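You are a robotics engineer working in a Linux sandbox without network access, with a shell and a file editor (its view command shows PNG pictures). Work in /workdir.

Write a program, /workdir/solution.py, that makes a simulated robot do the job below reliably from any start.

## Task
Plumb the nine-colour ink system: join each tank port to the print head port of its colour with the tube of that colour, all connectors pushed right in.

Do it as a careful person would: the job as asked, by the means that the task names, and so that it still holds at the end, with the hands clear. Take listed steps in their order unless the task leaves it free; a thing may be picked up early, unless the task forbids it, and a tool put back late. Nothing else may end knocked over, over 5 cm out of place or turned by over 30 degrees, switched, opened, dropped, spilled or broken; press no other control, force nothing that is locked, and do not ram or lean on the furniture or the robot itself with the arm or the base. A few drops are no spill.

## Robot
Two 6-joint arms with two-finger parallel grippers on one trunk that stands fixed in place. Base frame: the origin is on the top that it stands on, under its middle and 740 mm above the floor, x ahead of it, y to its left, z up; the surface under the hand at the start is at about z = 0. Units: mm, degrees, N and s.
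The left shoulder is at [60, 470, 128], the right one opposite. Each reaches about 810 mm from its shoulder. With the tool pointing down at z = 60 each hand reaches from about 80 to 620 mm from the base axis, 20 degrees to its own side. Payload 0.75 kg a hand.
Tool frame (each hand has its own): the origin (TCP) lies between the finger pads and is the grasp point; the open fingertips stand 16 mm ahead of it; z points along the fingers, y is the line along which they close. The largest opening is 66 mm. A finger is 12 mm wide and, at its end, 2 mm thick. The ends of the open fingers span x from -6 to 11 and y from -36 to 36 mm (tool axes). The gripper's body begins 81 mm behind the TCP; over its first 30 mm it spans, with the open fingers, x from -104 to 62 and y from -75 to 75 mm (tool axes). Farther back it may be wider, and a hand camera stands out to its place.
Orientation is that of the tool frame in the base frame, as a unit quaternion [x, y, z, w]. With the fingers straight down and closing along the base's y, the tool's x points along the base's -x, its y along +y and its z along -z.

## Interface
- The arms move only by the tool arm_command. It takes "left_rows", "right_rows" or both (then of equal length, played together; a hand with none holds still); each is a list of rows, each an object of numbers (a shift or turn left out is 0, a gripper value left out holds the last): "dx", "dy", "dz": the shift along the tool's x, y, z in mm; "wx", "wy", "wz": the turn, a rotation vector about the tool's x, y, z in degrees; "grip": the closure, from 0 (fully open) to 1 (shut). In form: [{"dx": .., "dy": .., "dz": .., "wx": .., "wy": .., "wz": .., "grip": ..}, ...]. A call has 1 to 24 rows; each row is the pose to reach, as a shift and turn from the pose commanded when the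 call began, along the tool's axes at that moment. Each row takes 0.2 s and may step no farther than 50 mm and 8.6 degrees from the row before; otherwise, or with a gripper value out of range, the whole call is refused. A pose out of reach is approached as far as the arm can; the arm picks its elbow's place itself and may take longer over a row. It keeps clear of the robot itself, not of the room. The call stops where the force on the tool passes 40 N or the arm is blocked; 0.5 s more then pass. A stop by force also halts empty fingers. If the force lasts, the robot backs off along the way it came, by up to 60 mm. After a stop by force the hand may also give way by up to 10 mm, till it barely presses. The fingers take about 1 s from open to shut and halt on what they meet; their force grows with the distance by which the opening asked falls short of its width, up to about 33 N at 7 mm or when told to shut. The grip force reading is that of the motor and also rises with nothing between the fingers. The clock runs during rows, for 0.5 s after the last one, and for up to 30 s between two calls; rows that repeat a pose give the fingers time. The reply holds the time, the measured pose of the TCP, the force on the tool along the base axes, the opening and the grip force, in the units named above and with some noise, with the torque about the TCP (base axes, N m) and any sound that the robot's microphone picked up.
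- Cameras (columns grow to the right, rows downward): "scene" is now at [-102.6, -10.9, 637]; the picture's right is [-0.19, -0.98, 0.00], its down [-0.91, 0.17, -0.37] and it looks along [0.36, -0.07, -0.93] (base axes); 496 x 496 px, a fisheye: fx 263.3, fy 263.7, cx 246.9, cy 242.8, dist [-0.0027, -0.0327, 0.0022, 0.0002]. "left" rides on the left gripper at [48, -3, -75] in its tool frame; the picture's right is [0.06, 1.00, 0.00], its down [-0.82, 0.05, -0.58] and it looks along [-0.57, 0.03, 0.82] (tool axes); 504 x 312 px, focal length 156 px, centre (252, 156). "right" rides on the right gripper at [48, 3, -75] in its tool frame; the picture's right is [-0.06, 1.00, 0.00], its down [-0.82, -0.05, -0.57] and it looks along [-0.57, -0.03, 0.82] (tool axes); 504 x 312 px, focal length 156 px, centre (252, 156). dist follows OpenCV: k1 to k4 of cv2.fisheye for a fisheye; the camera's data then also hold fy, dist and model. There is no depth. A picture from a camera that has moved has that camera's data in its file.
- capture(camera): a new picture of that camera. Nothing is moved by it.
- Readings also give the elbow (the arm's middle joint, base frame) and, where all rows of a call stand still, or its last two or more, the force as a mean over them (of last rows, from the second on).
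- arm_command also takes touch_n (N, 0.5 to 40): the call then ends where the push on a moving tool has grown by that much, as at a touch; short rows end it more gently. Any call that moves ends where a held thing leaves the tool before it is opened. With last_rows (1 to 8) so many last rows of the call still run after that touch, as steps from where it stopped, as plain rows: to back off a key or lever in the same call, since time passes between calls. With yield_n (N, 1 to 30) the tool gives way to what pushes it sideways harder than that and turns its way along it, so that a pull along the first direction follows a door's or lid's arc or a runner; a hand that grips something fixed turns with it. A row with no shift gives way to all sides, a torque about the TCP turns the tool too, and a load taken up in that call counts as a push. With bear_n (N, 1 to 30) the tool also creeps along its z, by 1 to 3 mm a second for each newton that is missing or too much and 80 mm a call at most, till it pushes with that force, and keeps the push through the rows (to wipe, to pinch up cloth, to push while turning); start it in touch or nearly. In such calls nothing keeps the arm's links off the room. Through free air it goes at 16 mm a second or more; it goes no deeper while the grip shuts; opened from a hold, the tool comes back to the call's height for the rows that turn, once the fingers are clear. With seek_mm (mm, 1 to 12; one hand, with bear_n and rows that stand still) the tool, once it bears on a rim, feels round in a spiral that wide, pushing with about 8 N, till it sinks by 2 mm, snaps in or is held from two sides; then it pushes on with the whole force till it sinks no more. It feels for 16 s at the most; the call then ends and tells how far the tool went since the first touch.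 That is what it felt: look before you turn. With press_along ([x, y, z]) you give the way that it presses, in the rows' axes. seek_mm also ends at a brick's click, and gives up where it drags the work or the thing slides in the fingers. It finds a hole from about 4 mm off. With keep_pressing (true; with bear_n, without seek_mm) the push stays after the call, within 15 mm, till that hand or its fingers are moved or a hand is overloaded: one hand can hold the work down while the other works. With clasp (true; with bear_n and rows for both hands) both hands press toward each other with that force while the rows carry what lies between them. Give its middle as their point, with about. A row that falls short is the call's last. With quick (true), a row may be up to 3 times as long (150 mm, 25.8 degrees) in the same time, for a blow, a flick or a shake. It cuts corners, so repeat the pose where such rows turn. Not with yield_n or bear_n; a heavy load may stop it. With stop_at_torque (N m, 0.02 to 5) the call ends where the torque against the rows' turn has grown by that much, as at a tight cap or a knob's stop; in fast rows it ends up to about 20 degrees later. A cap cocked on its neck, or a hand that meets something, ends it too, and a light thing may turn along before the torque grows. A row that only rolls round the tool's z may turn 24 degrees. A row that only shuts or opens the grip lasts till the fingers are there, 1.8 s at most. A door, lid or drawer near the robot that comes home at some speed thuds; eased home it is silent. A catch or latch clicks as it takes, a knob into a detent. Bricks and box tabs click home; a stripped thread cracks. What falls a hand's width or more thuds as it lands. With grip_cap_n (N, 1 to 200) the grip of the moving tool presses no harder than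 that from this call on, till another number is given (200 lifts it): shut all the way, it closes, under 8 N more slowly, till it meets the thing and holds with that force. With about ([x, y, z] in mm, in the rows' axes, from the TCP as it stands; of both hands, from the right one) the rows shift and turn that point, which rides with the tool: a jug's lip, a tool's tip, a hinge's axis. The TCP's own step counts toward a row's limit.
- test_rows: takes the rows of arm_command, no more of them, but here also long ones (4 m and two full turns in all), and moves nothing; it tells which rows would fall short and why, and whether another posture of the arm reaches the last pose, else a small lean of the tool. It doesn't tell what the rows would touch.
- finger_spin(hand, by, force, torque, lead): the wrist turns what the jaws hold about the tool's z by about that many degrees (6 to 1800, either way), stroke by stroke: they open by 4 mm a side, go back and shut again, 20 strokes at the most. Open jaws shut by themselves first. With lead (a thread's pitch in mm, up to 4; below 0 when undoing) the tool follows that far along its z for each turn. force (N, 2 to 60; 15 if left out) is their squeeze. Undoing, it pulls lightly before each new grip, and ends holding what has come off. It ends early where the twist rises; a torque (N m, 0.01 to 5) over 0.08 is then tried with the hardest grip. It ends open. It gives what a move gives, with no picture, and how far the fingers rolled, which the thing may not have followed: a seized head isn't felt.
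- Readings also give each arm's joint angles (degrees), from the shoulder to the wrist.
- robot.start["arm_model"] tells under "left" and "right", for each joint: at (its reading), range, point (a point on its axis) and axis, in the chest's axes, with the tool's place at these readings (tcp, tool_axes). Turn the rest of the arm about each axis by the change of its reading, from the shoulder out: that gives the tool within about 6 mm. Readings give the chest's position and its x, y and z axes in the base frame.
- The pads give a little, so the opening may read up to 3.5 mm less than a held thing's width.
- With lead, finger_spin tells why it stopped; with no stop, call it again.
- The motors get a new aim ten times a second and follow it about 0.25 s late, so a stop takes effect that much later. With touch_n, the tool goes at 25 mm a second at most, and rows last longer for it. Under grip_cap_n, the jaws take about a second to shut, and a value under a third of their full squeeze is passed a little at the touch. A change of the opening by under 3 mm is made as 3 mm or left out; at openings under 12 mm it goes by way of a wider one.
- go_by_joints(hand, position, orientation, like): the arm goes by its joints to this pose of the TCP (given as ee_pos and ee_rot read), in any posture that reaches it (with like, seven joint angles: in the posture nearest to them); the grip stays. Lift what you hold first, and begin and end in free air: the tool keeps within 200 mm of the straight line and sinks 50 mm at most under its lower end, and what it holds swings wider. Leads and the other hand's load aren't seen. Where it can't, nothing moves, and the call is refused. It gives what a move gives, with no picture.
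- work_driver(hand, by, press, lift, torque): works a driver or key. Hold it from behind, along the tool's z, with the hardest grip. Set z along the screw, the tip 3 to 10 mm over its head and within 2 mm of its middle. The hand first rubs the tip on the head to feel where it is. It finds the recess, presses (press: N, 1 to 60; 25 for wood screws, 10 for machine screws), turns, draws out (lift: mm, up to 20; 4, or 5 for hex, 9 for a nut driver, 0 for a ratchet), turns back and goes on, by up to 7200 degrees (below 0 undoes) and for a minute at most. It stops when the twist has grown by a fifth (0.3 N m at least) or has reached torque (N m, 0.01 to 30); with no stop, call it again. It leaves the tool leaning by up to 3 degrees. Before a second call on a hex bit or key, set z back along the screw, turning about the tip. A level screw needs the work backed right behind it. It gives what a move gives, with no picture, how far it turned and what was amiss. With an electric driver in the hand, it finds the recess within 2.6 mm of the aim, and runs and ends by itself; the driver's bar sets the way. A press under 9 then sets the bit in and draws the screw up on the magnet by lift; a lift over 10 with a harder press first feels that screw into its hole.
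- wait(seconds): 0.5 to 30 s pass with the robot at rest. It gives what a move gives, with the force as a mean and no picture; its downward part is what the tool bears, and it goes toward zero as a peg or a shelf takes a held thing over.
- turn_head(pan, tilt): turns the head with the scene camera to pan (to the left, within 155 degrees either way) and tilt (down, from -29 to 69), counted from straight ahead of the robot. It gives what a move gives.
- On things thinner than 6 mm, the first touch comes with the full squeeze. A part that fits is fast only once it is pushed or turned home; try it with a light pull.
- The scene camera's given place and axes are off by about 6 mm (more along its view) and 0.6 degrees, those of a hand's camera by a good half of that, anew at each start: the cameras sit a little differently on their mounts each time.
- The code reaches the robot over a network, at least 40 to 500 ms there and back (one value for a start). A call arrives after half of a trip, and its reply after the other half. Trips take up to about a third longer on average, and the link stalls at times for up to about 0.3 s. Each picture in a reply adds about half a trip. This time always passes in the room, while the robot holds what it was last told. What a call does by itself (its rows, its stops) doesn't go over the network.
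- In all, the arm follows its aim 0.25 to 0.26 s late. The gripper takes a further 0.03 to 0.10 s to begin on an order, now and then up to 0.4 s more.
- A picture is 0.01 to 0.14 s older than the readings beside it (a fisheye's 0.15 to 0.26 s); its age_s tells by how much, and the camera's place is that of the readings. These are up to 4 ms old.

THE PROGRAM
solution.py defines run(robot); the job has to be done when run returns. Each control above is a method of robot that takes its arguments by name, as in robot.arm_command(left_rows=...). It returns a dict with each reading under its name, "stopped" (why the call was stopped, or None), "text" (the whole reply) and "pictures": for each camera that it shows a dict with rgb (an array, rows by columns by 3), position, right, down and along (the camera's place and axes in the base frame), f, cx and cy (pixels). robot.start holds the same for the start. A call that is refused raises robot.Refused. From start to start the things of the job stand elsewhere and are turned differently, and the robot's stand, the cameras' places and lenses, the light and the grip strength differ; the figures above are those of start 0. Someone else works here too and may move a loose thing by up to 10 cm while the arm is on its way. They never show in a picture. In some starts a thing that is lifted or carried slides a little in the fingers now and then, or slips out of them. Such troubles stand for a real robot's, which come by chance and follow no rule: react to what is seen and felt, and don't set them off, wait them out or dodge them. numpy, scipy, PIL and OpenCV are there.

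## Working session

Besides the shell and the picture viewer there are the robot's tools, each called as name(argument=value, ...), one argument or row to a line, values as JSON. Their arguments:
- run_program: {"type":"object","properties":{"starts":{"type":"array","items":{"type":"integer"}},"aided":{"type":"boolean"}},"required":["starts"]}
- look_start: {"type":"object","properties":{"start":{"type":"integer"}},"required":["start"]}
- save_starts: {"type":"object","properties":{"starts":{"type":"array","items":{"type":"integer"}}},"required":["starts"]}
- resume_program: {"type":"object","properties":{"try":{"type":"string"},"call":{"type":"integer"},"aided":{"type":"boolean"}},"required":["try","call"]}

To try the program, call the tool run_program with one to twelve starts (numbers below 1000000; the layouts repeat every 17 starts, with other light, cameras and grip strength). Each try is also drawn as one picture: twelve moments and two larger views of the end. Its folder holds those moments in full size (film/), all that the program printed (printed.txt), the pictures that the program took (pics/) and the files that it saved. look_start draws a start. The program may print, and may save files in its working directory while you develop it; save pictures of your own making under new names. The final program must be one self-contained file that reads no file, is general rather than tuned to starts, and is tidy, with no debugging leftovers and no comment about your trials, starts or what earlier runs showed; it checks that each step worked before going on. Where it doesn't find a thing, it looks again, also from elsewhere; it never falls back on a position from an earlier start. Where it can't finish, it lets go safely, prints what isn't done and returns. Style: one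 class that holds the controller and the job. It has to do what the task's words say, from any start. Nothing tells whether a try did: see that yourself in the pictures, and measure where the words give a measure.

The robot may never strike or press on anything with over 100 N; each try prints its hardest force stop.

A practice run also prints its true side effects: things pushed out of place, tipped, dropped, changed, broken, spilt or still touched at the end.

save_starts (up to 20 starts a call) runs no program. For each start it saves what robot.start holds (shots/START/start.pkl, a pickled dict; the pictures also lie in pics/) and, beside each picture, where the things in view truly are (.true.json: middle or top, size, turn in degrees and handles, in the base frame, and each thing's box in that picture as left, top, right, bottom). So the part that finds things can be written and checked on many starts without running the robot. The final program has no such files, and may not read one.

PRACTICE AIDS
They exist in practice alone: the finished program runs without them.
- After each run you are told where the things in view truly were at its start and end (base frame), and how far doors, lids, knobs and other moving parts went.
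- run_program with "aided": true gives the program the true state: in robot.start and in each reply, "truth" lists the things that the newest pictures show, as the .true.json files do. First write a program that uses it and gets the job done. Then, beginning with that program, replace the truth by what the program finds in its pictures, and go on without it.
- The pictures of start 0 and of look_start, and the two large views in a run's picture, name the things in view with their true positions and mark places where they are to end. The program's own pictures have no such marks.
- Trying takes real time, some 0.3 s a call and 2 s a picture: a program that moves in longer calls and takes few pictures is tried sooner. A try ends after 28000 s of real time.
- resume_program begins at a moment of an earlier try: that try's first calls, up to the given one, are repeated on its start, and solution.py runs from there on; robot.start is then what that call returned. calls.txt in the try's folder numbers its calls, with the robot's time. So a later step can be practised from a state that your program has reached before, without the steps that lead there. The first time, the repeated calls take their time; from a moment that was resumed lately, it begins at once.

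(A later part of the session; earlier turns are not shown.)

```bash
cd /workdir/dev; cat src/50_grasp.py
```

```text
    # ---------------------------------------------------------------- grasping

    def hits_panel(self, pose):
        """Whether the hand would touch a panel, what stands behind it or what is plugged into it."""
        corners = np.r_[grid([-104, -20, 62], [-75, 0, 75], [-81, -111]), grid([-12, 12], [-38, 38], [-45]),
                        grid([-12, 18], [-22, 22], [-20]), grid([-1, 10], [-13, 13], [16])]
        for server, height in zip(self.arms, (135, 85)):
            origin, frame = self.panel_pose(server)
            x, y, z = ((corners @ pose[1].T + pose[0] - origin) @ frame).T
            hits = (np.abs(y) < 4.5 * server.panel.pitch + 25) & ((x > -3) & (z < 72) | (x > 8) & (z < height + 6))
            for ink in server.plugged:
                across = (self.port(server, ink)[0] - origin) @ frame[:, 1]
                hits |= (np.abs(y - across) < 28) & (x > -42) & (z < 58)
            if hits.any():
                return True
        return False

    @staticmethod
    def seat(lean=0):
        """The pose in the tool's frame of a connector that is taken with a fingertip on the table."""
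        lie, lean = posture(0, TILT).T, np.radians(abs(lean))
        depth = (RADIUS - 8 * np.sin(lean)) / np.cos(lean)
        return [9.2, 0, 16] + lie @ [9.5, 0, depth], lie

    def grasp_at(self, thing, swing, lean):
        """The tool's pose around a thing on the table. The swing is by how far it faces another way."""
        axes = posture(thing.yaw + swing, TILT, lean)
        middle, lie = self.seat(lean)
        return thing.place - 5 * yawed(thing.yaw)[:, 0] - axes @ (middle - 5 * lie[:, 0]), axes

    def can_grasp(self, arm, thing, grasp):
        pose = self.grasp_at(thing, *grasp)
        return (not self.hits_panel(pose) and self.reaches(arm, pose) and self.reaches(arm, raised(pose, 40))
                and self.clears_robot(arm, pose))

    def plan_grasp(self, arm, connector):
        """The straightest swing and lean with which a connector can be taken from behind, if any."""
        grasps = grid([0, -8, 8, -16, 16, -24, 24], np.arange(-24, 25, 6))
        grasps = grasps[np.abs(grasps).sum(1).argsort(kind='stable')].tolist()
        return next((grasp for grasp in grasps if self.can_grasp(arm, connector, grasp)), None)

    def sidesteps(self, view, connector, lean):
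        """Pairs of how much lies under the fingers and how far a connector is pushed aside, best first."""
        across = np.arange(-30, 31.)
        taken = self.on_table(view, view.taken, [*connector.place[:2], connector.yaw],
                              grid(np.arange(-12, 5, 2), across), 3).reshape(-1, len(across)).mean(0)
        taken[(np.abs(across) < 9) | (across * lean > 0) & (abs(lean) > 10)] = 0
        return sorted((taken[np.abs(across - step) < 14].sum() + abs(step) / 8, step)
                      for step in (0, -8, 8, -14, 14))

    def close_on(self, arm, thing, grasp, steps=(0,)):
        """Goes down around a thing till a finger is on the table, and closes on it. It is first
        pushed aside by one of the steps, and by the next if a finger comes down on something."""
        place, axes = self.grasp_at(thing, *grasp)
        slant = posture(thing.yaw + grasp[0], 0, grasp[1])[:, 2]
        aside = yawed(thing.yaw)[:, 1]
        table = np.median(arm.table[-3:] or [1.5])
        opening = SNUG + abs((grasp[0] + 90) % 180 - 90) / 4
        stand = (opening - 12) / 2 * abs(np.sin(np.radians(grasp[1])))  # a leaning hand sinks as it closes
        above = lambda height, step=0: (
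            place + UP * table + slant / slant[2] * (height + stand) + step * aside, axes)
        self.glide(arm, above(32), above(22), gain=1, grip=opening)
        self.glide(arm, above(9))
        before = 0
        for step in steps:
            if step != before:
                self.move(arm, above(7.5, before), above(7.5, step))
            before = step
            for below in (2.5, 5, 7.5):
                self.move(arm, above(-below, step))
                excess = self.tool(arm)[0][2] - place[2] - table - stand
                if excess > 1.3 - below:
                    break
            self.note('down', step, '%.1f' % (table + excess))
            if excess < 2.8:
                arm.table.append(table + excess)
                break
        if grasp[1]:
            self.move(arm, above(excess - stand - 2, step), hold=0)
        else:
            self.relax(arm)
        self.set_grip(arm, 0)
        self.note('closed', 'table %.1f' % (table + excess), '%.1f' % (self.tool(arm)[0][2] - place[2]), arm.width, arm.squeeze)
        arm.held = SimpleNamespace(origin=above(excess, step), sure=abs(excess) < 2.8, lifted=above(32, step))

    def hold(self, arm, ink, lean=0):
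        """Starts a record of how a connector sits in the fingers. The heights at which they have
        met the table tell how much farther from the camera they are than they seem."""
        middle, lie = self.seat(lean)
        arm.held.ink, arm.held.change = ink, np.zeros(5)
        arm.held.seat = middle - lie[:, 2] * np.median(arm.table[:3] or [1.5]), lie

    @staticmethod
    def check_hold(arm):
        if arm.width < 9:
            raise Setback('its connector slipped out of the fingers')

    def take_connector(self, arm, ink, connector, fussy):
        """Takes up a connector, or returns False if it is out of reach or, when fussy, hemmed in."""
        grasp = self.plan_grasp(arm, connector)
        if grasp is None:
            return False
        self.travel(arm, raised(self.grasp_at(connector, *grasp), 40), grip=OPENING)
        view, yaw = self.classify(self.look(arm)), connector.yaw
        connector = self.find_connector(view, ink, connector.place, 30)
        if connector is None or connector.score < FAINT:
            raise Setback('its connector is not where it was')
        arm.known[ink] = connector
        if abs((connector.yaw - yaw + 180) % 360 - 180) > 40:
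            raise Setback('its connector lies another way than it seemed')
        grasp = self.plan_grasp(arm, connector)
        if grasp is None or connector.score < CLEAR:
            return False
        shifted = lambda step: lying(*(connector.place + step * yawed(connector.yaw)[:, 1])[:2], connector.yaw)
        steps = [(crowd, step) for crowd, step in self.sidesteps(view, connector, grasp[1])
                 if not self.hits_panel(self.grasp_at(shifted(step), *grasp))]
        self.note('steps', np.array(steps[:2]).ravel())
        if fussy and steps[0][0] > 3:
            return False
        self.close_on(arm, connector, grasp, [step for _, step in steps[:2]])
        if not (10 < arm.width < 14 and arm.squeeze > 12):
            raise Setback('the fingers missed its connector')
        self.hold(arm, ink, grasp[1])
        self.move(arm, arm.held.lifted, raised(arm.held.lifted, 45))
        self.check_hold(arm)
        return True

    def free_spots(self, arm, ink, connector):
        """Places to lay a connector down, those that are bare and near first."""
        view = self.look_down(arm, (340, 100 + 280 * arm.side))
        poses = grid(np.arange(240., 401, 20), 100 + arm.side * np.arange(160, 401, 20), [70 * arm.side])
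        room = grid(np.arange(-40, 25, 4), np.arange(-28, 29, 4))
        cost = (15 * self.on_table(view, view.taken, poses, room, 3).mean((1, 2))
                + np.linalg.norm(poses[:, :2] - connector.place[:2], axis=1) / 150
                + (poses[:, 0] < 270) / 2)
        return [lying(*pose, score=0) for pose in poses[cost.argsort()]]

    def plan_shift(self, arm, ink, connector):
        """Where and how to take a connector's tube, and where to lay that piece and the connector."""
        spots = self.free_spots(arm, ink, connector)
        view = self.look_down(arm, connector.place - 50 * yawed(connector.yaw)[:, 0])
        path, shows = self.trace_tube(view, ink, connector)
        lengths = 26 + 8 * np.arange(len(path))
        flanks = self.on_table(view, view.taken, path, grid(np.arange(-14, 5, 3), [-12, -9, -6, 6, 9, 12]), 3)
        cost = lengths / 100 + 8 * flanks.mean((1, 2)) - shows
        other = self.other(arm)
        for i in cost.argsort():
            piece = lying(*path[i])
            for grasp in ([0, 0], [180, 0], [0, -15 * arm.side]):
                if lengths[i] < 40 or shows[i] < .35 or not self.can_grasp(arm, piece, grasp):
                    continue
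                roll = lambda thing: self.solve(arm, self.grasp_at(thing, *grasp), arm.neutral)[0][5]
                for spot in spots[:40]:
                    goal = lying(*(spot.place - lengths[i] * yawed(spot.yaw)[:, 0])[:2], spot.yaw)
                    span = np.linalg.norm(goal.place - self.port(other, ink)[0]) * (ink in other.plugged)
                    if (span + lengths[i] < TUBE - 50 and abs(roll(goal) - roll(piece)) < 2.6
                            and self.can_grasp(arm, goal, grasp) and self.can_grasp(arm, spot, [0, 0])):
                        self.note('shift', lengths[i], path[i], grasp, '%.1f' % cost[i], spot.place[:2])
                        return piece, grasp, goal, spot
        return None

    def shift_by_tube(self, arm, ink, connector):
        """Carries a connector by its tube to a bare spot where the hand can get at it."""
        plan = self.plan_shift(arm, ink, connector)
        if plan is None:
            return
        piece, grasp, goal, spot = plan
        self.travel(arm, raised(self.grasp_at(piece, *grasp), 40), grip=OPENING)
        view = self.classify(self.look(arm))
        colour = cv2.GaussianBlur(view.inks[..., ink], (0, 0), 2)
        poses = grid(np.arange(-14, 14.1, .5), np.arange(-15, 16, 3))
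        poses = np.c_[piece.place[:2] + np.outer(poses[:, 0], yawed(piece.yaw)[:2, 1]), piece.yaw + poses[:, 1]]
        shows = self.on_table(view, colour, poses, grid(np.arange(-20, 12, 3), [0]), 3).mean((1, 2))
        self.note('tube', poses[shows.argmax()], '%.2f' % shows.max())
        if shows.max() < .3:
            raise Setback('its tube is not where it was')
        self.close_on(arm, lying(*poses[shows.argmax()]), grasp)
        if not 1.5 < arm.width < 7:
            raise Setback('the fingers missed its tube')
        pose = raised(self.grasp_at(goal, *grasp), np.median(arm.table[-3:] or [1.5]))
        self.travel(arm, raised((pose[0] + 40 * yawed(goal.yaw)[:, 0], pose[1]), 60), raised(pose, 3))
        arm.known[ink] = spot
        self.let_go(arm)

    def fetch(self, arm, ink):
        """Takes up the arm's end of a tube, after laying it better if need be."""
        for attempt in range(4):
            if self.take_connector(arm, ink, self.locate(arm, ink), fussy=attempt == 0):
                return
            if attempt < 3:
                self.shift_by_tube(arm, ink, arm.known[ink])
        raise Setback('the hand cannot get at its connector')

    def let_go(self, arm):
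        """Puts whatever the hand carries back on the table, and lifts the empty hand."""
        held, arm.held = arm.held, None
        with suppress(Setback):
            if held and arm.width > 1.5 and self.tool(arm)[0][2] > held.origin[0][2] + 15:
                self.travel(arm, raised(held.origin, 20), raised(held.origin, 2))
        self.set_grip(arm, SNUG + 1)
        pose = self.tool(arm)
        with suppress(Setback):
            self.move(arm, raised(pose, max(0, 95 - pose[0][2])))
```

```bash
cd /workdir/dev; cat src/60_plug.py src/70_job.py; cat build.py dbg.py; ls; ls /workdir; nproc
```

```text
    # ---------------------------------------------------------------- plugging in

    @staticmethod
    def held_points(held, points, change=None):
        """Points of the held connector in the tool's frame. A change is its shift along,
        across and up, and the degrees by which its pin points up and to the left."""
        change = (held.change if change is None else change)[..., None, :]
        along, across, up = np.moveaxis(np.asarray(points, float) + [4.5, 0, 0], -1, 0)
        pitch, yaw = np.radians(change[..., 3]), np.radians(change[..., 4])
        local = np.stack([along * np.cos(pitch) - up * np.sin(pitch) - 4.5, across + along * yaw,
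                          along * np.sin(pitch) + up * np.cos(pitch)], -1) + change[..., :3]
        return held.seat[0] + local @ held.seat[1].T

    def measure_held(self, view):
        """Finds how the connector sits in the fingers from its pin and the outline of its rear."""
        arm, held = view.arm, view.arm.held
        tool = self.true_chain(arm, view.q)
        camera = tool[1].T @ (view.pose[0] - tool[0]), tool[1].T @ view.pose[1]
        logs = np.log(cv2.GaussianBlur(view.image, (0, 0), .6) + 6)
        lacking = np.log(1.1 / RGB[held.ink])
        white = logs @ (lacking / lacking.sum()).astype(np.float32)
        pin = np.r_[grid([0], [-1.2, 0, 1.2], [0]), grid([0], [-1.2, 1.2], [-2.6, 2.6]),
                    grid([0], [-3.8, 3.8], [0])] + [12.3, 0, 4.3]
        angles = np.radians(np.r_[np.linspace(-60, -10, 5), np.linspace(190, 240, 5)])
        rim = np.c_[0 * angles, np.cos(angles), np.sin(angles)]
        at = lambda image, points, changes: sample(
            image, project(view, self.held_points(held, points, changes), camera))

        def evidence(changes):
            levels = at(white, pin, changes)[..., 0]
            inner, outer = (at(logs, rim * radius - [14.3, 0, 0], changes) for radius in (5.2, 7.3))
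            edge = np.linalg.norm(outer - inner, axis=-1)
            return levels[:, :3].mean(1) - levels[:, 3:].mean(1), np.sqrt(edge).mean(1)

        spread = np.array([2.5, .5, .5, 1.5, 1.5])

        def score(changes):
            blob, edge = evidence(changes)
            return 30 * np.log(np.maximum(blob, 0) + .1) + 30 * np.log(edge) - 2 * np.log1p((changes / spread) ** 2 / 3).sum(1)

        held.change = self.search(score, spread * [1, 1.5, 2, 2, 1], 9)
        held.evidence = [value[0] for value in evidence(held.change[None])]

    def measure_port(self, view, ink):
        """The true middle of a port, where the picture shows its dark hole in a light ring."""
        place, axes = self.port(view.arm, ink)
        angles = np.linspace(0, 2 * np.pi, 20, endpoint=False)
        circle = np.c_[0 * angles, np.cos(angles), np.sin(angles)]
        logs = np.log(cv2.GaussianBlur(view.image.mean(-1), (0, 0), .6) + 10)

        def score(shifts):
            middles = np.c_[0 * shifts[:, 0], shifts][:, None]
            ring, hole = (sample(logs, project(view, place + (middles + circle * radius) @ axes.T))[..., 0]
                          for radius in (3.5, 2.1))
            return np.tanh(ring - hole).mean(1)

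        shifts = grid(*[np.arange(-4, 4.1, .4)] * 2)
        shift = shifts[score(shifts).argmax()]
        shift = shift + self.search(lambda trials: score(shift + trials), [.3, .3], 3)
        self.hole = shift, score(shift[None])[0]
        return place + axes @ [0, *shift] if score(shift[None])[0] > .25 and np.abs(shift).max() < 2.5 else place

    def tip_at(self, arm, port):
        """Where the held pin's tip is in a port's frame."""
        place, axes = self.tool(arm)
        return (place + axes @ self.held_points(arm.held, [[TIP, 0, 0]])[0] - port.place) @ port.axes

    def facing(self, arm, port, depth, side=0, up=0):
        """The tool's pose that puts the pin's tip at a place in a port's frame."""
        axes = port.axes @ posture(0, np.clip(TILT - arm.held.change[3], 15, 34), port.lean)
        tip = self.held_points(arm.held, [[TIP, 0, 0]])[0]
        return port.place + port.axes @ [depth, side, up] - axes @ tip, axes

    def take_aim(self, arm, port):
        """Looks at the pin and the port from close by."""
        self.glide(arm, self.facing(arm, port, -14))
        self.check_hold(arm)
        view = self.look(arm)
        self.sight_panel(view, NAMES[arm.held.ink], (1.5, .7))
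        self.measure_held(view)
        port.place = self.measure_port(view, arm.held.ink)

    def feel_depth(self, arm, port):
        """Touches the panel above the port with the pin. That tells how far the pin is from the
        camera, which no picture can."""
        self.glide(arm, self.facing(arm, port, -12, up=11))
        for depth in np.arange(-9, 10, 1.5):
            self.move(arm, self.facing(arm, port, depth, up=11))
            reached = self.tip_at(arm, port)[0]
            self.note('feel', depth, self.tip_at(arm, port), arm.force)
            if depth - reached > 1.8:
                break
        self.move(arm, self.facing(arm, port, reached - 23, up=5))
        middle, lie = arm.held.seat
        ray = self.held_points(arm.held, [[TIP, 0, 0]])[0] - arm.mount[0]
        arm.held.seat, arm.held.sure = (middle - ray / (ray @ lie[:, 0]) * (reached - .3), lie), True
        self.note('felt', '%.1f' % reached)
        self.move(arm, self.facing(arm, port, -21))

    def press(self, arm, port, forces):
        """Pushes along the port with growing forces, and tells whether the connector snapped in."""
        across = self.tip_at(arm, port)[1:]
        for force in forces:
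            pose = self.facing(arm, port, self.tip_at(arm, port)[0] + 1, *across)
            reply = self.push(arm, pose, force * port.axes[:, 0])
            self.note('push', force, self.tip_at(arm, port), arm.force, heard(reply, 'snap'))
            if heard(reply, 'snap') or reply['stopped']:
                break
        return heard(reply, 'snap')

    def insert(self, arm, port, side, up, most):
        """Sets the pin into the hole and, if it enters, pushes with up to most newtons."""
        self.glide(arm, self.facing(arm, port, -7.5, side, up))
        for depth in (-4, -2.5):
            miss = self.glide(arm, self.facing(arm, port, depth, side, up)) @ port.axes
            self.note('before', self.tip_at(arm, port))
            if np.linalg.norm(miss[1:]) < .6 or miss[0] > 1.6:
                break
        if heard(self.move(arm, self.facing(arm, port, 2, side, up)), 'snap'):
            return True
        self.note('tap', self.tip_at(arm, port), arm.force)
        depths = [self.tip_at(arm, port)[0]]
        for force in (6, 11):
            if self.press(arm, port, [force]):
                return True
            depths.append(self.tip_at(arm, port)[0])
        entered = depths[2] > min(depths[1] + .9, depths[0] + 2.5)
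        return entered and self.press(arm, port, range(15, most + 1, 4))

    def approach(self, arm, ink):
        """A port, with the least lean of the hand at which the arm can push into it."""
        place, axes = self.port(arm, ink)
        port = SimpleNamespace(place=place, axes=axes, lean=0)
        while abs(port.lean) < 45 and not self.reaches(arm, self.facing(arm, port, 22, up=5)):
            port.lean -= 5 * arm.side
        port.slant = axes @ posture(0, 0, port.lean)[:, 2]
        return port

    def leave(self, arm, port):
        """Opens just enough to clear the connector and its neighbours, and lifts the hand away."""
        arm.held = None
        self.set_grip(arm, SNUG + 1)
        place, axes = self.tool(arm)
        self.move(arm, *((place - rise * port.slant - back * port.axes[:, 0], axes)
                         for rise, back in ((25, 4), (65, 20))), hold=0)

    def plug(self, arm, ink):
        """Carries the held connector to its port, pushes it home and lets go of it."""
        port = self.approach(arm, ink)
        self.travel(arm, self.facing(arm, port, -32, up=25), self.facing(arm, port, -32))
        self.glide(arm, self.facing(arm, port, -23), gain=1)
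        for attempt, (side, up) in enumerate(((0, 0), (0, 0), (0, 1.3), (0, -1.3), (1.3, 0), (-1.3, 0))):
            trim = arm.trim
            self.take_aim(arm, port)
            if not arm.held.sure or attempt == 0 and (np.abs(arm.held.change) > [5, 2, 2, 4, 4]).any():
                self.feel_depth(arm, port)
                self.take_aim(arm, port)
            if arm.held.change[0] + (arm.held.seat[0] - self.seat()[0]) @ arm.held.seat[1][:, 0] < -6:
                raise Setback('its connector has slid back in the fingers')
            home = self.insert(arm, port, side, up, 31 if attempt else 23)
            self.relax(arm)
            if home:
                arm.plugged.add(ink)
                self.leave(arm, port)
                return
            arm.trim, arm.held.sure = trim, attempt not in (0, 3)
            self.move(arm, self.facing(arm, port, -23))
        raise Setback('its pin does not go into the port')

    def reseat(self, arm, ink):
        """Takes hold of a plugged connector and pushes again. Tells whether it had come loose."""
        arm.held = SimpleNamespace()
        self.hold(arm, ink)
        port = self.approach(arm, ink)
        pose = self.facing(arm, port, 7)
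        over = lambda rise: (pose[0] - rise * port.slant, pose[1])
        try:
            self.travel(arm, over(60), grip=SNUG + 1)
            self.glide(arm, over(35), over(22), gain=1)
            self.glide(arm, pose)
            self.set_grip(arm, 0)
            self.note('reseat', NAMES[ink], arm.width)
            if arm.width < 9:
                arm.plugged.remove(ink)
                return True
            loose = self.press(arm, port, (11, 17, 23))
            self.relax(arm)
            return loose
        finally:
            self.leave(arm, port)

    def note(self, *words):
        pass

    # ---------------------------------------------------------------- the job

    def prepare(self):
        """Finds the panels, calibrates each arm at its own, and notes where the connectors lie."""
        for pan, tilt in ((15, 50), (5, 56), (24, 44)):
            self.robot.turn_head(pan=pan, tilt=tilt)
            self.robot.wait(seconds=.5)
            self.left.panel, self.right.panel = self.find_panels(self.look())
            with suppress(Setback):
                if min(arm.panel.score for arm in self.arms) > 12:
                    for arm in self.arms:
                        self.calibrate(arm)
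                        self.survey(arm)
                    return
            for arm in self.arms:
                self.park(arm)
        raise Setback('the panels are not to be seen')

    def park(self, arm):
        with suppress(Setback):
            self.travel(arm, (np.array([280, 100 + 330 * arm.side, 200]), posture(0, 0)))

    def order_of_work(self):
        """Tubes nearest to the panels first; of each, first the end that is within reach and
        whose move disturbs the other end least."""
        def cost(arm, ink):
            far = self.other(arm).known.get(ink)
            if far is None or ink not in arm.known:
                return 1000 * (ink not in arm.known)
            span = np.linalg.norm(self.port(arm, ink)[0] - far.place)
            return abs(span - 510) + 500 * (self.plan_grasp(arm, arm.known[ink]) is None)

        ahead = lambda ink: np.mean([arm.known[ink].place[0] for arm in self.arms if ink in arm.known] or [0])
        for ink in sorted(range(9), key=ahead, reverse=True):
            arms = [arm for arm in self.arms if ink not in arm.plugged]
            for arm in sorted(arms, key=lambda arm: cost(arm, ink) if len(arms) > 1 else 0):
                yield arm, ink

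    def connect(self, arm, ink):
        for _ in range(3):
            try:
                self.fetch(arm, ink)
                self.plug(arm, ink)
                break
            except Setback as setback:
                self.note('SETBACK', setback)
                self.troubles[arm.name, ink] = str(setback)
                self.let_go(arm)
        self.park(arm)

    def mend(self):
        """After the sound of a connector coming loose, tries them, starting where the hand was."""
        while self.pops:
            where = self.pops.pop()
            ports = sorted(((arm, ink) for arm in self.arms for ink in arm.plugged),
                           key=lambda port: np.linalg.norm(self.port(*port)[0] - where))
            for arm, ink in ports:
                loose = False
                with suppress(Setback):
                    loose = self.reseat(arm, ink)
                self.park(arm)
                if loose:
                    break

    def do_job(self):
        try:
            self.prepare()
            for _ in range(3):
                for arm, ink in self.order_of_work():
                    self.connect(arm, ink)
                    self.mend()
        except Exception as trouble:
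            print('Cannot go on:', trouble)
            self.note('CRASH', __import__('traceback').format_exc())
            for arm in self.arms:
                self.let_go(arm)
        missing = [(arm, ink) for arm in self.arms for ink in range(9) if ink not in arm.plugged]
        for arm, ink in missing:
            print(f'Not done: the {NAMES[ink]} tube is not in its {arm.serves} port;',
                  self.troubles.get((arm.name, ink), 'it was not reached'))
        if not missing:
            print('All nine tubes are plugged in at both ends.')


def run(robot):
    InkPlumber(robot).do_job()
import sys,glob
src=''.join(open(f).read() for f in sorted(glob.glob('/workdir/dev/src/*.py')))
open('/workdir/dev/core.py','w').write(src)
if len(sys.argv)>1:
    if sys.argv[1]=='final': open('/workdir/solution.py','w').write(src)
    else: open('/workdir/solution.py','w').write(src+'\n\n'+open('/workdir/dev/dbg.py').read()+'\n\n'+open(sys.argv[1]).read())
import pickle, time, traceback, copy
np.set_printoptions(precision=1, suppress=True, linewidth=220)
def say(*a): print(*a, file=open('notes.txt', 'a'))
class Spy:
    def __init__(s, robot):
        s.r = robot; s.start = robot.start; s.Refused = robot.Refused; s.n = 0; s.last = robot.start; s.truth = robot.start.get('truth')
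    def __getattr__(s, name):
        def f(**kw):
            t = time.time(); r = getattr(s.r, name)(**kw); s.n += 1
            if 'clock' in r: s.last = r
            if r.get('truth'): s.truth = r['truth']
            o = {k: (len(v) if 'rows' in k else v) for k, v in kw.items()}
            extra = ' | '.join(l for l in r['text'].split('\n') if not l.startswith(('clock', 'left_', 'right_', 'stops so far', 'chest', 'head pan', 'truth', 'left joints', 'right joints'))) if name != 'capture' else ''
            say('#%d' % s.n, name, o, 't', r.get('clock'), 'real %.1f' % (time.time()-t), extra[:400])
            if extra and name == 'arm_command' and extra != 'heard: snap': say('>', s.n, 'TEXT', extra[:300])
            return r
        return f
class Dev(InkPlumber):
    def __init__(s, robot, path=None):
        s.kept = []; s.stage = ''; s.ink = None
        if path: s.robot = Spy(robot); s.restore('/workdir/runs/'+path)
        else: super().__init__(Spy(robot))
    def command(s, arm, aims, grip=None, **kw):
        q0 = arm.q; r = super().command(arm, aims, grip, **kw)
        rec = dict(n=s.robot.n, arm=arm.name, q0=q0, q=arm.q, aim=s.solve(arm, aims[-1], arm.q, s.chain)[0], rows=len(aims), t=r['clock'], stopped=r['stopped'], w=arm.width, stage=s.stage,
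                   W=np.r_[r[arm.name+'_wrist_force'], r[arm.name+'_torque']], known=arm.anchored)
        pickle.dump(rec, open('rec.pkl', 'ab')); return r
    def note(s, *a): say('>', s.robot.n, *a)
    def move(s, arm, *poses, **kw):
        r = super().move(arm, *poses, **kw)
        p, R = s.tool(arm)
        say('   ', arm.name, 'at', p, 'err', p-poses[-1][0], np.degrees(turn_of(R@poses[-1][1].T)), 'F', arm.force, 'w', arm.width, 'way', arm.way.astype(int), 'trim', arm.trim)
        return r
    def look(s, arm=None):
        v = super().look(arm)
        import sys
        a = arm and copy.deepcopy(SimpleNamespace(**{k: x for k, x in vars(arm).items() if k != 'sightings'}))
        s.kept.append(dict(vars(v), arm=a, image=cv2.imencode('.png', v.image.astype(np.uint8))[1], n=s.robot.n, tool=arm and s.tool(arm), truth=s.robot.truth, by=sys._getframe(1).f_code.co_name, ink=s.ink, stage=s.stage))
        return v
    def sight_panel(s, view, label, *a, **k):
        ok = super().sight_panel(view, label, *a, **k)
        if ok: f = view.arm.sightings[label]; say('    sight', f.support, f.change, view.arm.errors)
        else: s.note('sight failed')
        return ok
    def find_connector(s, view, ink, around, radius, *a, **k):
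        c = super().find_connector(view, ink, around, radius, *a, **k)
        s.kept[-1].setdefault('found', []).append((ink, copy.deepcopy(c), around, radius))
        if s.stage: s.note('found', radius, c and '%.2f %d %d %d' % (c.score, *c.place[:2], c.yaw))
        return c
    def plan_grasp(s, *a, **k):
        o = super().plan_grasp(*a, **k)
        if s.stage and (o is None or o[:2] != [0, 0]): s.note('grasp', o)
        return o
    def measure_held(s, view, *a, **k):
        r = super().measure_held(view, *a, **k); h = view.arm.held
        s.kept[-1]['held'] = copy.deepcopy(h); s.kept[-1]['pose'] = view.pose
        s.note('held', h.change, np.round(100*np.array(h.evidence)).astype(int)); return r
    def measure_port(s, view, ink):
        r = super().measure_port(view, ink); s.kept[-1]['port'] = (r, s.port(view.arm, ink)[1]); s.note('hole', s.hole[0], '%.2f' % s.hole[1]); return r
    def trace_tube(s, view, *a):
        r = super().trace_tube(view, *a); s.kept[-1]['path'] = r; return r
    def connect(s, arm, ink, *a, **k):
        s.dump(); s.ink = ink; s.stage = 'c'; s.note('=====', arm.name, NAMES[ink], 't', s.robot.last['clock'])
        r = super().connect(arm, ink, *a, **k); s.save(); s.stage = ''; return r
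    def state(s): return {k: v for k, v in vars(s).items() if k not in ('robot', 'kept', 'overview')}
    def dump(s, name=None):
        pickle.dump((s.state(), s.robot.n), open('state%s.pkl' % (s.robot.n if name is None else name), 'wb'))
    def restore(s, path):
        st, n = pickle.load(open(path, 'rb')); vars(s).update(st); s.robot.n = n
        for a in s.arms:
            vars(a).setdefault('serves', a.name)
        vars(s).setdefault('pops', []); vars(s).setdefault('troubles', {})
    def save(s): pickle.dump(s.kept, open('views.pkl', 'wb'))
    def finish(s): s.save(); s.dump('')
def guarded(d, f):
    try: f(d)
    except Exception: traceback.print_exc(); say(traceback.format_exc())
    d.finish()
base.py
build.py
cal0.py
cal1.pkl
cal1.py
cam.py
core.py
cv.py
dbg.py
e1.py
e10.py
e2.py
e3.py
e4.py
e5.py
e6.py
e7.py
e8.py
e9.py
fit1.pkl
fit1.py
fit2.py
full.py
fv.py
g.sh
hv.py
jid.py
kin.py
lib.py
n.sh
ov.py
s.py
sheet.py
src
src_019
sv.py
t1.py
t10.py
t11.py
t12.py
t13.py
t14.py
t15.py
t16.py
t17.py
t18.py
t19.py
t2.py
t20.py
t21.py
t22.py
t23.py
t3.py
t4.py
t5.py
t6.py
t7.py
t8.py
t9.py
vw.py
dev
pics
runs
shots
solution.py
start0
2
```

```bash
cd /workdir/dev; cat s.py fv.py t19.py t22.py full.py; ls ../runs | tail -30; ls ../shots; python3 s.py '023*'
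```

```text
import sys,re,glob
# s.py glob [all] : one line per connection
allc=len(sys.argv)>2 and sys.argv[2]=='all'
for r in sorted(glob.glob('/workdir/runs/'+sys.argv[1]),key=lambda r:(r.split('_start')[0],int(r.split('start')[1]))):
    L=[l.strip()[2:] for l in open(r+'/notes.txt') if l.startswith('> ')]
    C=[];cur=None
    for l in L:
        n,l=l.split(' ',1); l=re.sub(r'\s+',' ',l).replace('[ ','[').replace(' ]',']')
        if l.startswith('====='): w=l.split(); cur=dict(name=w[1][0].upper()+' '+w[2],n=n,ev=[],bad=False,ok=False,taps=0); C.append(cur); continue
        if cur is None:
            if not l.startswith('TEXT stops'): print('   pre',n,l[:100])
            continue
        ev=cur['ev']; w=l.split()
        if l.startswith('found'):
            if w[1]=='30': ev.append('@%s(%s)'%(n,' '.join(w[2:])))
            elif w[2]=='None' or float(w[2])<.6: ev.append('look(%s)'%' '.join(w[2:]))
        elif l.startswith('grasp'):
            g='g'+l[6:].replace(', 22]',']').replace(' ','').replace('.0','')
            if ev and ev[-1].startswith('@'): ev.append(g)
        elif l.startswith('closed'): ev.append('t%s'%w[w.index('table')+1]+('/'+w[3] if len(w)>5 and ev[-1].startswith(('g','d')) else '')+('' if 11.3<float(w[-2])<12.8 else ' w'+w[-2]))
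        elif l.startswith('held'):
            v=re.findall(r'-?[\d.]+',l); ev.append('h(%s %s %s)'%(v[0],v[2],v[3]))
        elif l.startswith('hole'):
            if float(w[-1])<.25: ev.append('nohole')
        elif l.startswith('tap'): cur['taps']+=1; ev.append('tap'+re.findall(r'-?[\d.]+',l)[0])
        elif l.startswith('push'):
            v=re.findall(r'-?[\d.]+',l)
            if l.endswith('True'): ev.append('SNAP%s:%s'%(v[0],v[1])); cur['ok']=True; cur['snap']=(float(v[0]),float(v[1]))
            elif v[0] in('11','27','32'): ev.append('p%s:%s'%(v[0],v[1]))
        elif l.startswith('SETBACK'): ev.append('!%s %s!'%(n,l[8:])); cur['bad']=True
        elif l.startswith('TEXT'):
            t=re.sub(r'stops so far: \d+, the hardest at \d+ N ?\|? ?','',l[5:]).replace('heard: snap','').strip(' |')
            if t: ev.append('<%s %s>'%(n,t[:70])); cur['bad']=True
        elif l.startswith(('before','lean')): pass
        elif l.startswith('steps'):
            v=[float(x) for x in re.findall(r'-?[\d.]+',l)]
            if v[1] or v[0]>1: ev.append('st(%.1f %d)'%(v[0],v[1]))
        elif l.startswith('down'): cur['downs']=cur.get('downs',0)+1; ev.append('d%s:%s'%(w[1],w[2])) if float(w[2])>4.5 or w[1]!='0' else 0
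        elif l.startswith(('feel ','sight failed')): pass
        elif l.startswith('felt'): ev.append('felt'+w[1]); cur['bad']=True
        else: ev.append('%s:%s'%(n,l[:80])); cur['bad']=True
    good=[c for c in C if c['ok'] and not c['bad'] and c['taps']==1]
    done={c['name'] for c in C if c['ok']}
    print('##',r.split('/')[-1],'done',len(done),'clean',len(good),'snap depth',' '.join('%s%.1f'%(c['name'][0],c['snap'][1]) for c in good) if allc else '')
    for c in C:
        if c not in good or (len(sys.argv)>2 and sys.argv[2]=='full'): print(c['n'],c['name'],' '.join(c['ev']))
from vw import *
# fv.py cols scale run:n run:n-m ... : views with detections drawn
ims=[];L=[];cache={}
for a in sys.argv[3:]:
    r,n=a.split(':'); n=[int(x) for x in n.split('-')]; run=rundirs(r)[0]
    if run not in cache: cache[run]=pickle.load(open(run+'/views.pkl','rb'))
    for v in cache[run]:
        if not n[0]<=v['n']<=n[-1]: continue
        v=SimpleNamespace(**v); v.image=cv2.imdecode(v.image,1).astype(np.float32); S=float(sys.argv[2])
        im=cv2.resize(bgr(v.image),None,fx=S,fy=S,interpolation=cv2.INTER_CUBIC)
        for ink,c,around,rad in getattr(v,'found',[]):
            if c:
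                P=project(v,c.place+np.array([[-22,-11,0],[10,-11,0],[22,0,0],[10,11,0],[-22,11,0]])@yawed(c.yaw).T)
                cv2.polylines(im,[np.rint((P+.5)*S).astype(np.int32)],True,(255,0,255),1)
        im=im[::-1,::-1].copy() if v.arm else im[:int(312*S)]
        if v.arm: im=im[int(40*S):]
        ims.append(im); L.append('%s:%d %s'%(run.split('start')[1],v.n,NAMES[v.ink] if v.ink is not None else ''))
sheet(ims,'/workdir/pics/a.png',int(sys.argv[1]),1,L)
from vw import *
import core
old=core.linear_sum_assignment
def lsa(c):
    r=old(c); best=c[r].sum(); m=[]
    for i,j in zip(*r):
        k=c.copy(); k[i,j]=9; q=old(k); m.append((k[q].sum()-best,NAMES[j]))
    print('   best %.3f margin %.3f %s'%(best,*min(m)),end=''); return r
core.linear_sum_assignment=lsa
for run in rundirs('02[23]*'):
    try: v=[v for v in views(run) if v.arm is None][0]
    except Exception as e: print(run,e); continue
    P=bare().find_panels(v); print(run[-10:],[(round(float(p.score),1),p.guess,p.order) for p in P])
from vw import *
import re,os
D=[]
for run in rundirs('02[023]*'):
    S=sorted((int(re.findall(r'state(\d+)',f)[0]),f) for f in glob.glob(run+'/state[0-9]*.pkl'))
    st=[]
    for n,f in S:
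        try: st.append((n,pickle.load(open(f,'rb'))[0]))
        except EOFError: pass
    if not st: continue
    d=InkPlumber.__new__(InkPlumber); vars(d).update(st[0][1])
    ev=[]
    for l in open(run+'/notes.txt'):
        if l.startswith('> '):
            w=l.split()
            if w[2]=='=====': ev.append(dict(arm=w[3],ink=NAMES.index(w[4]),seen=None,bad=False))
            elif ev and w[2]=='found' and w[4]!='None' and float(w[4])>.85 and ev[-1]['seen'] is None: ev[-1]['seen']=np.array(w[5:8],float)
            elif ev and w[2] in('SETBACK','shift'): ev[-1]['bad']=True
    done=set()
    for a,b in zip(ev,ev[1:]):
        if a['ink']==b['ink'] and a['ink'] not in done and a['arm']!=b['arm'] and not a['bad'] and a['seen'] is not None and b['seen'] is not None:
            A=d.left if a['arm']=='left' else d.right; B=d.other(A); k=B.known.get(a['ink'])
            if k and k.score>.9:
                P=d.port(A,a['ink'])[0]
                D.append((int(run.split('start')[1]),a['ink'],A.side,*a['seen'],*P[:2],*k.place[:2],k.yaw,*b['seen']))
        done.add(a['ink'])
D=np.array(D); np.save('/tmp/drag.npy',D)
span=np.hypot(*(D[:,6:8]-D[:,8:10]).T); out=-D[:,2]
for i in np.argsort(span):
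    r=D[i]
    if r[8]>325 or r[3]>325: print('%2d %-6s %2d first %3d %4d port %4d far %3d %4d span %3d  dx %4d dout %4d dyaw %4d'%(r[0],NAMES[int(r[1])],r[2],r[3],r[4],r[7],r[8],r[9],span[i],r[11]-r[8],(r[12]-r[9])*out[i],(r[13]-r[10])*r[2]))
def run(robot): guarded(Dev(robot), Dev.do_job)
016_start1
016_start3
017_start0
017_start1
017_start3
018_start0
019_start0
019_start1
019_start3
020_start0
020_start1
020_start2
020_start3
020_start4
020_start7
021_start0
022_start0
022_start1
022_start2
022_start4
022_start5
022_start6
023_start0
023_start11
023_start13
023_start15
023_start5
023_start6
023_start7
023_start9
0
1
10
11
12
13
14
15
16
2
3
4
5
6
7
8
9
## 023_start0 done 10 clean 9 snap depth 
45 L teal @49(1.30 441 353 94) g[0,-18] t0.5/0.6 h(-1.4 4.5 1.8) felt0.3 h(2.9 0.4 8.7) tap2.3 p11:4.1 h(-1.5 5.4 0.9) felt0.3 h(2.8 0.4 8.8) tap1.8 p11:3.9 h(-1.2 5.2 0.7) tap1.1 p11:5.6 SNAP19:11.5
142 R red @146(1.50 435 -83 -91) g[0,6] t0.1/0.1 !152 a pose is out of reach! !153 a pose is out of reach! !154 a pose is out of reach!
205 R grey !205 a pose is out of reach! !206 a pose is out of reach! !207 a pose is out of reach!
208 R green !208 a pose is out of reach! !209 a pose is out of reach! !210 a pose is out of reach!
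237 R black !237 a pose is out of reach! !238 a pose is out of reach! !239 a pose is out of reach!
294 R pink !294 a pose is out of reach! !295 a pose is out of reach! !296 a pose is out of reach!
321 R orange !321 a pose is out of reach! !322 a pose is out of reach! !323 a pose is out of reach!
359 R blue !359 a pose is out of reach! !360 a pose is out of reach! !361 a pose is out of reach!
390 R yellow !390 a pose is out of reach! !391 a pose is out of reach! !392 a pose is out of reach!
393 R red !393 a pose is out of reach! !394 a pose is out of reach! !395 a pose is out of reach!
396 R grey !396 a pose is out of reach! !397 a pose is out of reach! !398 a pose is out of reach!
399 R green !399 a pose is out of reach! !400 a pose is out of reach! !401 a pose is out of reach!
402 R black !402 a pose is out of reach! !403 a pose is out of reach! !404 a pose is out of reach!
405 R pink !405 a pose is out of reach! !406 a pose is out of reach! !407 a pose is out of reach!
408 R orange !408 a pose is out of reach! !409 a pose is out of reach! !410 a pose is out of reach!
411 R blue !411 a pose is out of reach! !412 a pose is out of reach! !413 a pose is out of reach!
414 R yellow !414 a pose is out of reach! !415 a pose is out of reach! !416 a pose is out of reach!
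417 R red !417 a pose is out of reach! !418 a pose is out of reach! !419 a pose is out of reach!
420 R grey !420 a pose is out of reach! !421 a pose is out of reach! !422 a pose is out of reach!
423 R green !423 a pose is out of reach! !424 a pose is out of reach! !425 a pose is out of reach!
426 R black !426 a pose is out of reach! !427 a pose is out of reach! !428 a pose is out of reach!
429 R pink !429 a pose is out of reach! !430 a pose is out of reach! !431 a pose is out of reach!
432 R orange !432 a pose is out of reach! !433 a pose is out of reach! !434 a pose is out of reach!
435 R blue !435 a pose is out of reach! !436 a pose is out of reach! !437 a pose is out of reach!
438 R yellow !438 a pose is out of reach! !439 a pose is out of reach! !440 a pose is out of reach!
## 023_start5 done 18 clean 16 snap depth 
145 L grey @149(1.30 391 339 88) t0.3 h(1.8 0.2 4.6) felt-0.3 h(1.4 0.2 3.7) tap1.5 p11:5. SNAP19:10.9
508 R orange @512(1.10 167 -160 -147) g[16,-24] st(1.0 -8) d-8:2.4 t2.4/2.9 w12.8 h(4.6 0.2 -2.) felt-4.1 h(5.1 0.2 -2.5) tap0.9 p11:1.3 h(5.8 0.2 -0.5) felt1.3 h(6. 0.2 -0.5) tap1.4 p11:5.8 SNAP23:12.7
## 023_start6 done 18 clean 14 snap depth 
70 L teal @74(1.45 473 401 104) g[-24,-24] t1.8/3.9 h(-0.7 0.2 -0.1) <85 stopped in row 3 (left hand): the held thing left the tool; the comman> tap1.4 p11:11.7 <93 stopped in row 2 (left hand): the force on the tool passed its limit a> !96 its connector slipped out of the fingers! @104(1.43 445 390 54) g[0,-12] t1.9/1.9 h(1.1 -0.1 -1.8) tap2. p11:6.5 SNAP19:11.9
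201 R grey @205(1.27 384 -101 -84) t-0.1 h(-1.3 0.1 0.4) tap-1. p11:-0.8 h(-1.8 0.5 4.3) felt-1.7 h(-1.5 0.4 3.7) tap1.2 p11:6.9 SNAP19:11.5
416 R blue @420(1.36 222 -156 -118) g[0,-12] st(1.0 -8) d-8:-1.1 t-1.1/-1.0 h(-0.1 0.1 0.1) tap0. p11:5. h(-0.2 0.2 0.5) felt-1.0 h(-0.4 0.2 0.7) tap1.2 p11:6. SNAP15:11.
497 R black @502(0.63 171 -115 -148) g[24,-24] 508:shift 42 [201.7 -87.7 -130.2] [180, 0] -0.1 [300. -140.] 510:tube [200.2 -86.4 -142.2] 0.65 t-1.5 w2.1 @522(1.16 293 -149 -87) t-0.7 h(-0.8 -0. -0.2) tap0.2 p11:5.4 SNAP15:10.2
## 023_start7 done 17 clean 16 snap depth 
45 L teal @49(1.40 440 457 91) g[-8,-12] t2.1/3.3 h(0.5 0.1 -0.6) tap1.4 p11:4.5 h(0.1 0.2 0.3) felt-0.5 h(-0.2 0.3 0.7) tap1. p11:5.4 SNAP19:10.8
246 R grey @250(0.84 373 -22 92) !250 its connector lies another way than it seemed! @256(0.46 373 -66 -90) !256 its connector is not where it was! @262(0.92 372 -44 87) !262 its connector lies another way than it seemed!
587 R grey @595(0.51 374 -63 -89) !595 its connector is not where it was! @603(0.49 374 -63 -89) !603 its connector is not where it was! @613(0.73 373 -65 -83) @621(0.24 374 -74 -88) !621 its connector is not where it was!
624 R grey @628(0.68 373 -65 -85) @640(0.76 374 -63 -89) @650(0.21 376 -72 -81) !650 its connector is not where it was! @658(0.29 373 -74 -90) !658 its connector is not where it was! @668(0.50 397 -341 94) !668 its connector is not where it was!
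## 023_start9 done 17 clean 17 snap depth 
45 R red @49(1.44 424 -129 -90) g[0,6] st(5.0 0) 53:shift 42 [427.3 -88.1 -90.8] [0, 15] 1.1 [360. -200.] 55:tube [426.3 -88.1 -90.8] 0.78 t0.7 w2.5 @67(1.47 357 -207 -68) t0.1 h(-0.4 -0. -0.2) tap1. p11:4.6 SNAP19:11.1
190 R grey @194(1.30 427 -112 -70) d-8:5.6 t5.6/13.7 w3.1 !201 the fingers missed its connector! @207(1.37 431 -110 -68) g[0,6] d-8:3.3 t3.3/6.1 <216 heard: pop | stopped in row 10 (right hand): the force on the tool pas> !216 the hand met something on its way! look(-0.52 357 -147 -3) @228(1.40 248 -40 -135) g[24,-12] st(1.0 -8) d-8:2.8 t2.8/8.4 w9.7 !234 the fingers missed its connector! 241:reseat red 0.0
661 R grey @665(1.32 247 -52 -127) g[24,0] t0.5/1.0 <672 heard: pop> h(-2.7 -0.1 0.) nohole tap2.1 p11:16.3 h(-2.7 -0.1 0.) nohole felt9.5 h(0.3 -0.1 -8.) nohole !706 its connector has slid back in the fingers! @713(1.28 279 -133 -6) t0.4 h(-2. 0. 0.4) nohole tap1.6 p11:15.8 h(-2. 0.1 0.6) nohole felt7.3 h(0.1 -0.2 -4.2) nohole !754 its connector has slid back in the fingers! @765(1.38 266 -166 -10) t0.4 h(-1.4 -0.1 0.1) nohole tap2.2 p11:15.1 h(-1.5 -0. 0.1) nohole felt9.1 h(1.2 -0.2 -6.5) nohole !805 its connector has slid back in the fingers! 813:reseat orange 11.8 p11:6.8 824:reseat pink 11.8 p11:6.8 835:reseat green 11.8 p11:6.3 846:reseat red 11.9 p11:6.8 857:reseat yellow 11.8 p11:8.4 868:reseat blue 11.8 p11:7. 879:reseat teal 11.8 p11:6.6 890:reseat black 11.8 p11:7.4 901:reseat green 11.9 p11:6.9 912:reseat orange 11.8 p11:6.9 923:reseat yellow 12.5 p11:6.6 934:reseat pink 11.8 p11:7.4 945:reseat red 11.9 p11:8.2 956:reseat teal 12.2 p11:7.4 967:reseat blue 12.5 p11:7.2 978:reseat grey 0.0
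981 R grey @989(1.45 262 -177 -10) t0.6 h(-2.3 -0.1 -0.) nohole tap1.7 p11:17. h(-2.1 0.1 0.5) nohole felt8.7 h(0.6 -0.1 -6.4) nohole !1029 its connector has slid back in the fingers! @1036(1.43 260 -182 -9) t0.4 h(-1.8 0. 0.4) nohole tap1.5 p11:17.2 h(-1.8 -0. 0.4) nohole felt9.5 h(1.3 -0. -7.6) nohole !1076 its connector has slid back in the fingers! @1084(0.87 254 -189 -10) !1084 its connector lies another way than it seemed!
1088 L grey @1092(1.25 384 250 -90) !1092 its connector lies another way than it seemed! @1098(1.37 384 261 89) st(1.4 0) t0.1 h(3.3 4.2 0.) nohole felt9.3 h(11.1 -0.1 -1.1) tap1.8 p11:10.3 h(-5.1 -0.2 -5.1) felt3.2 h(-3.9 -0.2 -7.2) nohole !1154 its connector has slid back in the fingers! @1161(1.38 450 282 27) gNone 1165:shift 42 [414.1 262.3 27.3] [0, 0] 0.1 [340. 320.] 1167:tube [412.7 265. 12.3] 0.42 t0.3 w2.2 @1179(1.53 320 407 131) t0.2 h(-2.9 0. 1.1) tap0.9 p11:5.8 SNAP15:10.3
## 023_start11 done 18 clean 18 snap depth 
## 023_start13 done 18 clean 17 snap depth 
197 R green @201(1.28 436 -57 -61) g[0,6] t1.0/5.2 h(-5.2 -0.1 -6.6) felt-6.7 h(-7.3 -0.2 -1.3) tap0.2 p11:4.2 h(-2. 0.1 0.7) felt8.8 h(1.7 0.3 0.2) tap2.7 p11:4.1 h(-3.4 5.6 0.9) tap-1. p11:-0.8 h(-0.1 -0. -4.6) tap1.7 p11:2. h(0.2 -0.1 -1.2) felt2.5 h(-8. -0.1 -3.7) !294 its connector has slid back in the fingers! @301(1.37 455 -61 -18) g[0,12] t-0.1/1.7 h(0.9 -0.1 -8.1) felt-1.6 h(0.4 -0.2 -6.7) tap1.1 p11:4.9 <335 heard: pop> h(0.7 -0.2 -0.) felt0.8 h(-0.7 -0.1 -11.5) tap0.5 p11:3.3 SNAP19:8.2 366:reseat green 11.9 p11:7.3 377:reseat red 11.9 p11:5.9 388:reseat teal 12.6 p11:5.6 399:reseat grey 12.2 p11:7.2 410:reseat red 11.9 p11:6.7 421:reseat teal 11.9 p11:6.7 432:reseat grey 11.9 p11:6.6
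   pre 27 sight failed
## 023_start15 done 17 clean 15 snap depth 
122 L grey look(0.18 539 502 77) 130:shift 66 [450.9 313.7 54.5] [0, -15] 0.7 [380. 380.] 132:tube [450.5 314. 51.5] 0.73 t2.4 w3.1 @144(1.41 389 379 59) st(1.0 -8) d-8:3.0 t3.0/3.2 h(0.6 -0.1 -1.5) tap2.3 p11:6.4 h(1. 0.1 -5.5) felt1.4 h(1.2 -0.1 -2.2) tap1.7 p11:5.6 SNAP19:10.9
219 L red @223(1.42 435 410 85) g[0,-6] d0:4.8 t4.8/6.8 w13.4 <229 heard: thud | stopped in row 5 (left hand): the held thing left the to> !229 its connector slipped out of the fingers! look(0.57 431 397 79) @239(1.45 434 408 77) g[0,-12] d0:5.7 t5.7/7.1 w12.9 h(6.8 3.2 2.2) felt8.9 h(4.5 0.2 -0.2) tap-0.5 p11:7.8 <275 stopped in row 3 (left hand): the force on the tool passed its limit a> h(1.1 0.1 -0.5) felt9.5 h(9.3 0.4 1.) !297 its connector has slid back in the fingers! @306(1.04 435 404 64) g[0,-12] t2.8/3.3 h(7.6 0.3 0.1) felt8.8 h(-0.4 -0. -0.2) !335 its connector has slid back in the fingers!
363 L green @367(1.22 369 377 81) st(1.0 8) d8:5.5 t5.5/6.3 h(-2.1 0.3 1.7) tap0.7 p11:3.5 h(-2.1 0.3 1.1) felt-0.6 h(-2.6 0.4 2.3) tap0.6 p11:4.3 SNAP27:10.8
729 L red @733(1.06 434 396 59) g[0,-12] t2.6/3.0 h(5.9 0.7 2.) felt7.8 h(1.7 -0. -0.8) nohole tap-4. p11:-3.9 h(-2.4 0.1 0.5) felt-6.4 h(6.4 0. -1.6) tap2.5 p11:7.2 p27:15.2 h(-2.3 0. -0.1) nohole tap1.3 p11:12.9 <805 stopped in row 3 (left hand): the force on the tool passed its limit a> p27:14.2 h(5.7 0.1 -1.6) nohole tap2. p11:14.4 <817 stopped in row 2 (left hand): the force on the tool passed its limit a> h(2.8 -0.3 -4.4) nohole felt9.0 h(-5.1 -0.4 -12.7) nohole !839 its connector has slid back in the fingers! @848(0.83 433 393 17) g[-8,0] t2.1/2.2 h(-0.1 3.7 0.7) felt5.1 h(-1.1 -0.1 -1.7) tap-1.2 p11:-0.8 h(4.9 -0. -2.3) felt4.9 h(-2.7 -0. -0.6) !902 its connector has slid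 back in the fingers! @909(1.01 432 393 28) g[0,-12] t2.1/2.3 h(6. 0.3 -0.1) felt8.1 h(-0.5 -0.1 -0.9) !937 its connector has slid back in the fingers!
941 L red @945(0.98 433 393 28) g[0,-12] t2.3/2.5 h(0.7 4.3 0.8) felt3.5 h(-0.9 0. -0.9) tap-1.5 p11:-1.2 h(5.3 0.1 -0.9) felt4.9 h(-0.7 0. -4.) !997 its connector has slid back in the fingers! @1004(1.18 434 390 26) g[0,-12] t2.1/2.1 h(-0.9 5.8 0.8) felt4.9 h(5.3 -0. -4.8) tap3.1 p11:4. h(-2.3 -0.1 -2.9) felt-2.9 h(-4. -0.1 -1.5) tap-1.5 p11:-1.5 h(4.6 0.1 -0.8) tap2. p11:9. p27:20.6 <1072 stopped in row 2 (left hand): the force on the tool passed its limit a> h(3.4 -0.1 -9.1) nohole tap1.8 p11:13. <1085 stopped in row 3 (left hand): the force on the tool passed its limit a> h(-6.8 -0. 0.4) nohole felt9.0 h(13. 1.1 2.2) nohole tap2.5 p11:14.4 <1115 stopped in row 3 (left hand): the force on the tool passed its limit a> h(-4.3 9.8 -0.9) !1119 its connector has slid back in the fingers! @1128(0.90 427 388 14) t2.0 h(5.2 0.3 -0.3) felt9.2 h(-0.9 -0. -0.8) !1156 its connector has slid back in the fingers!
```

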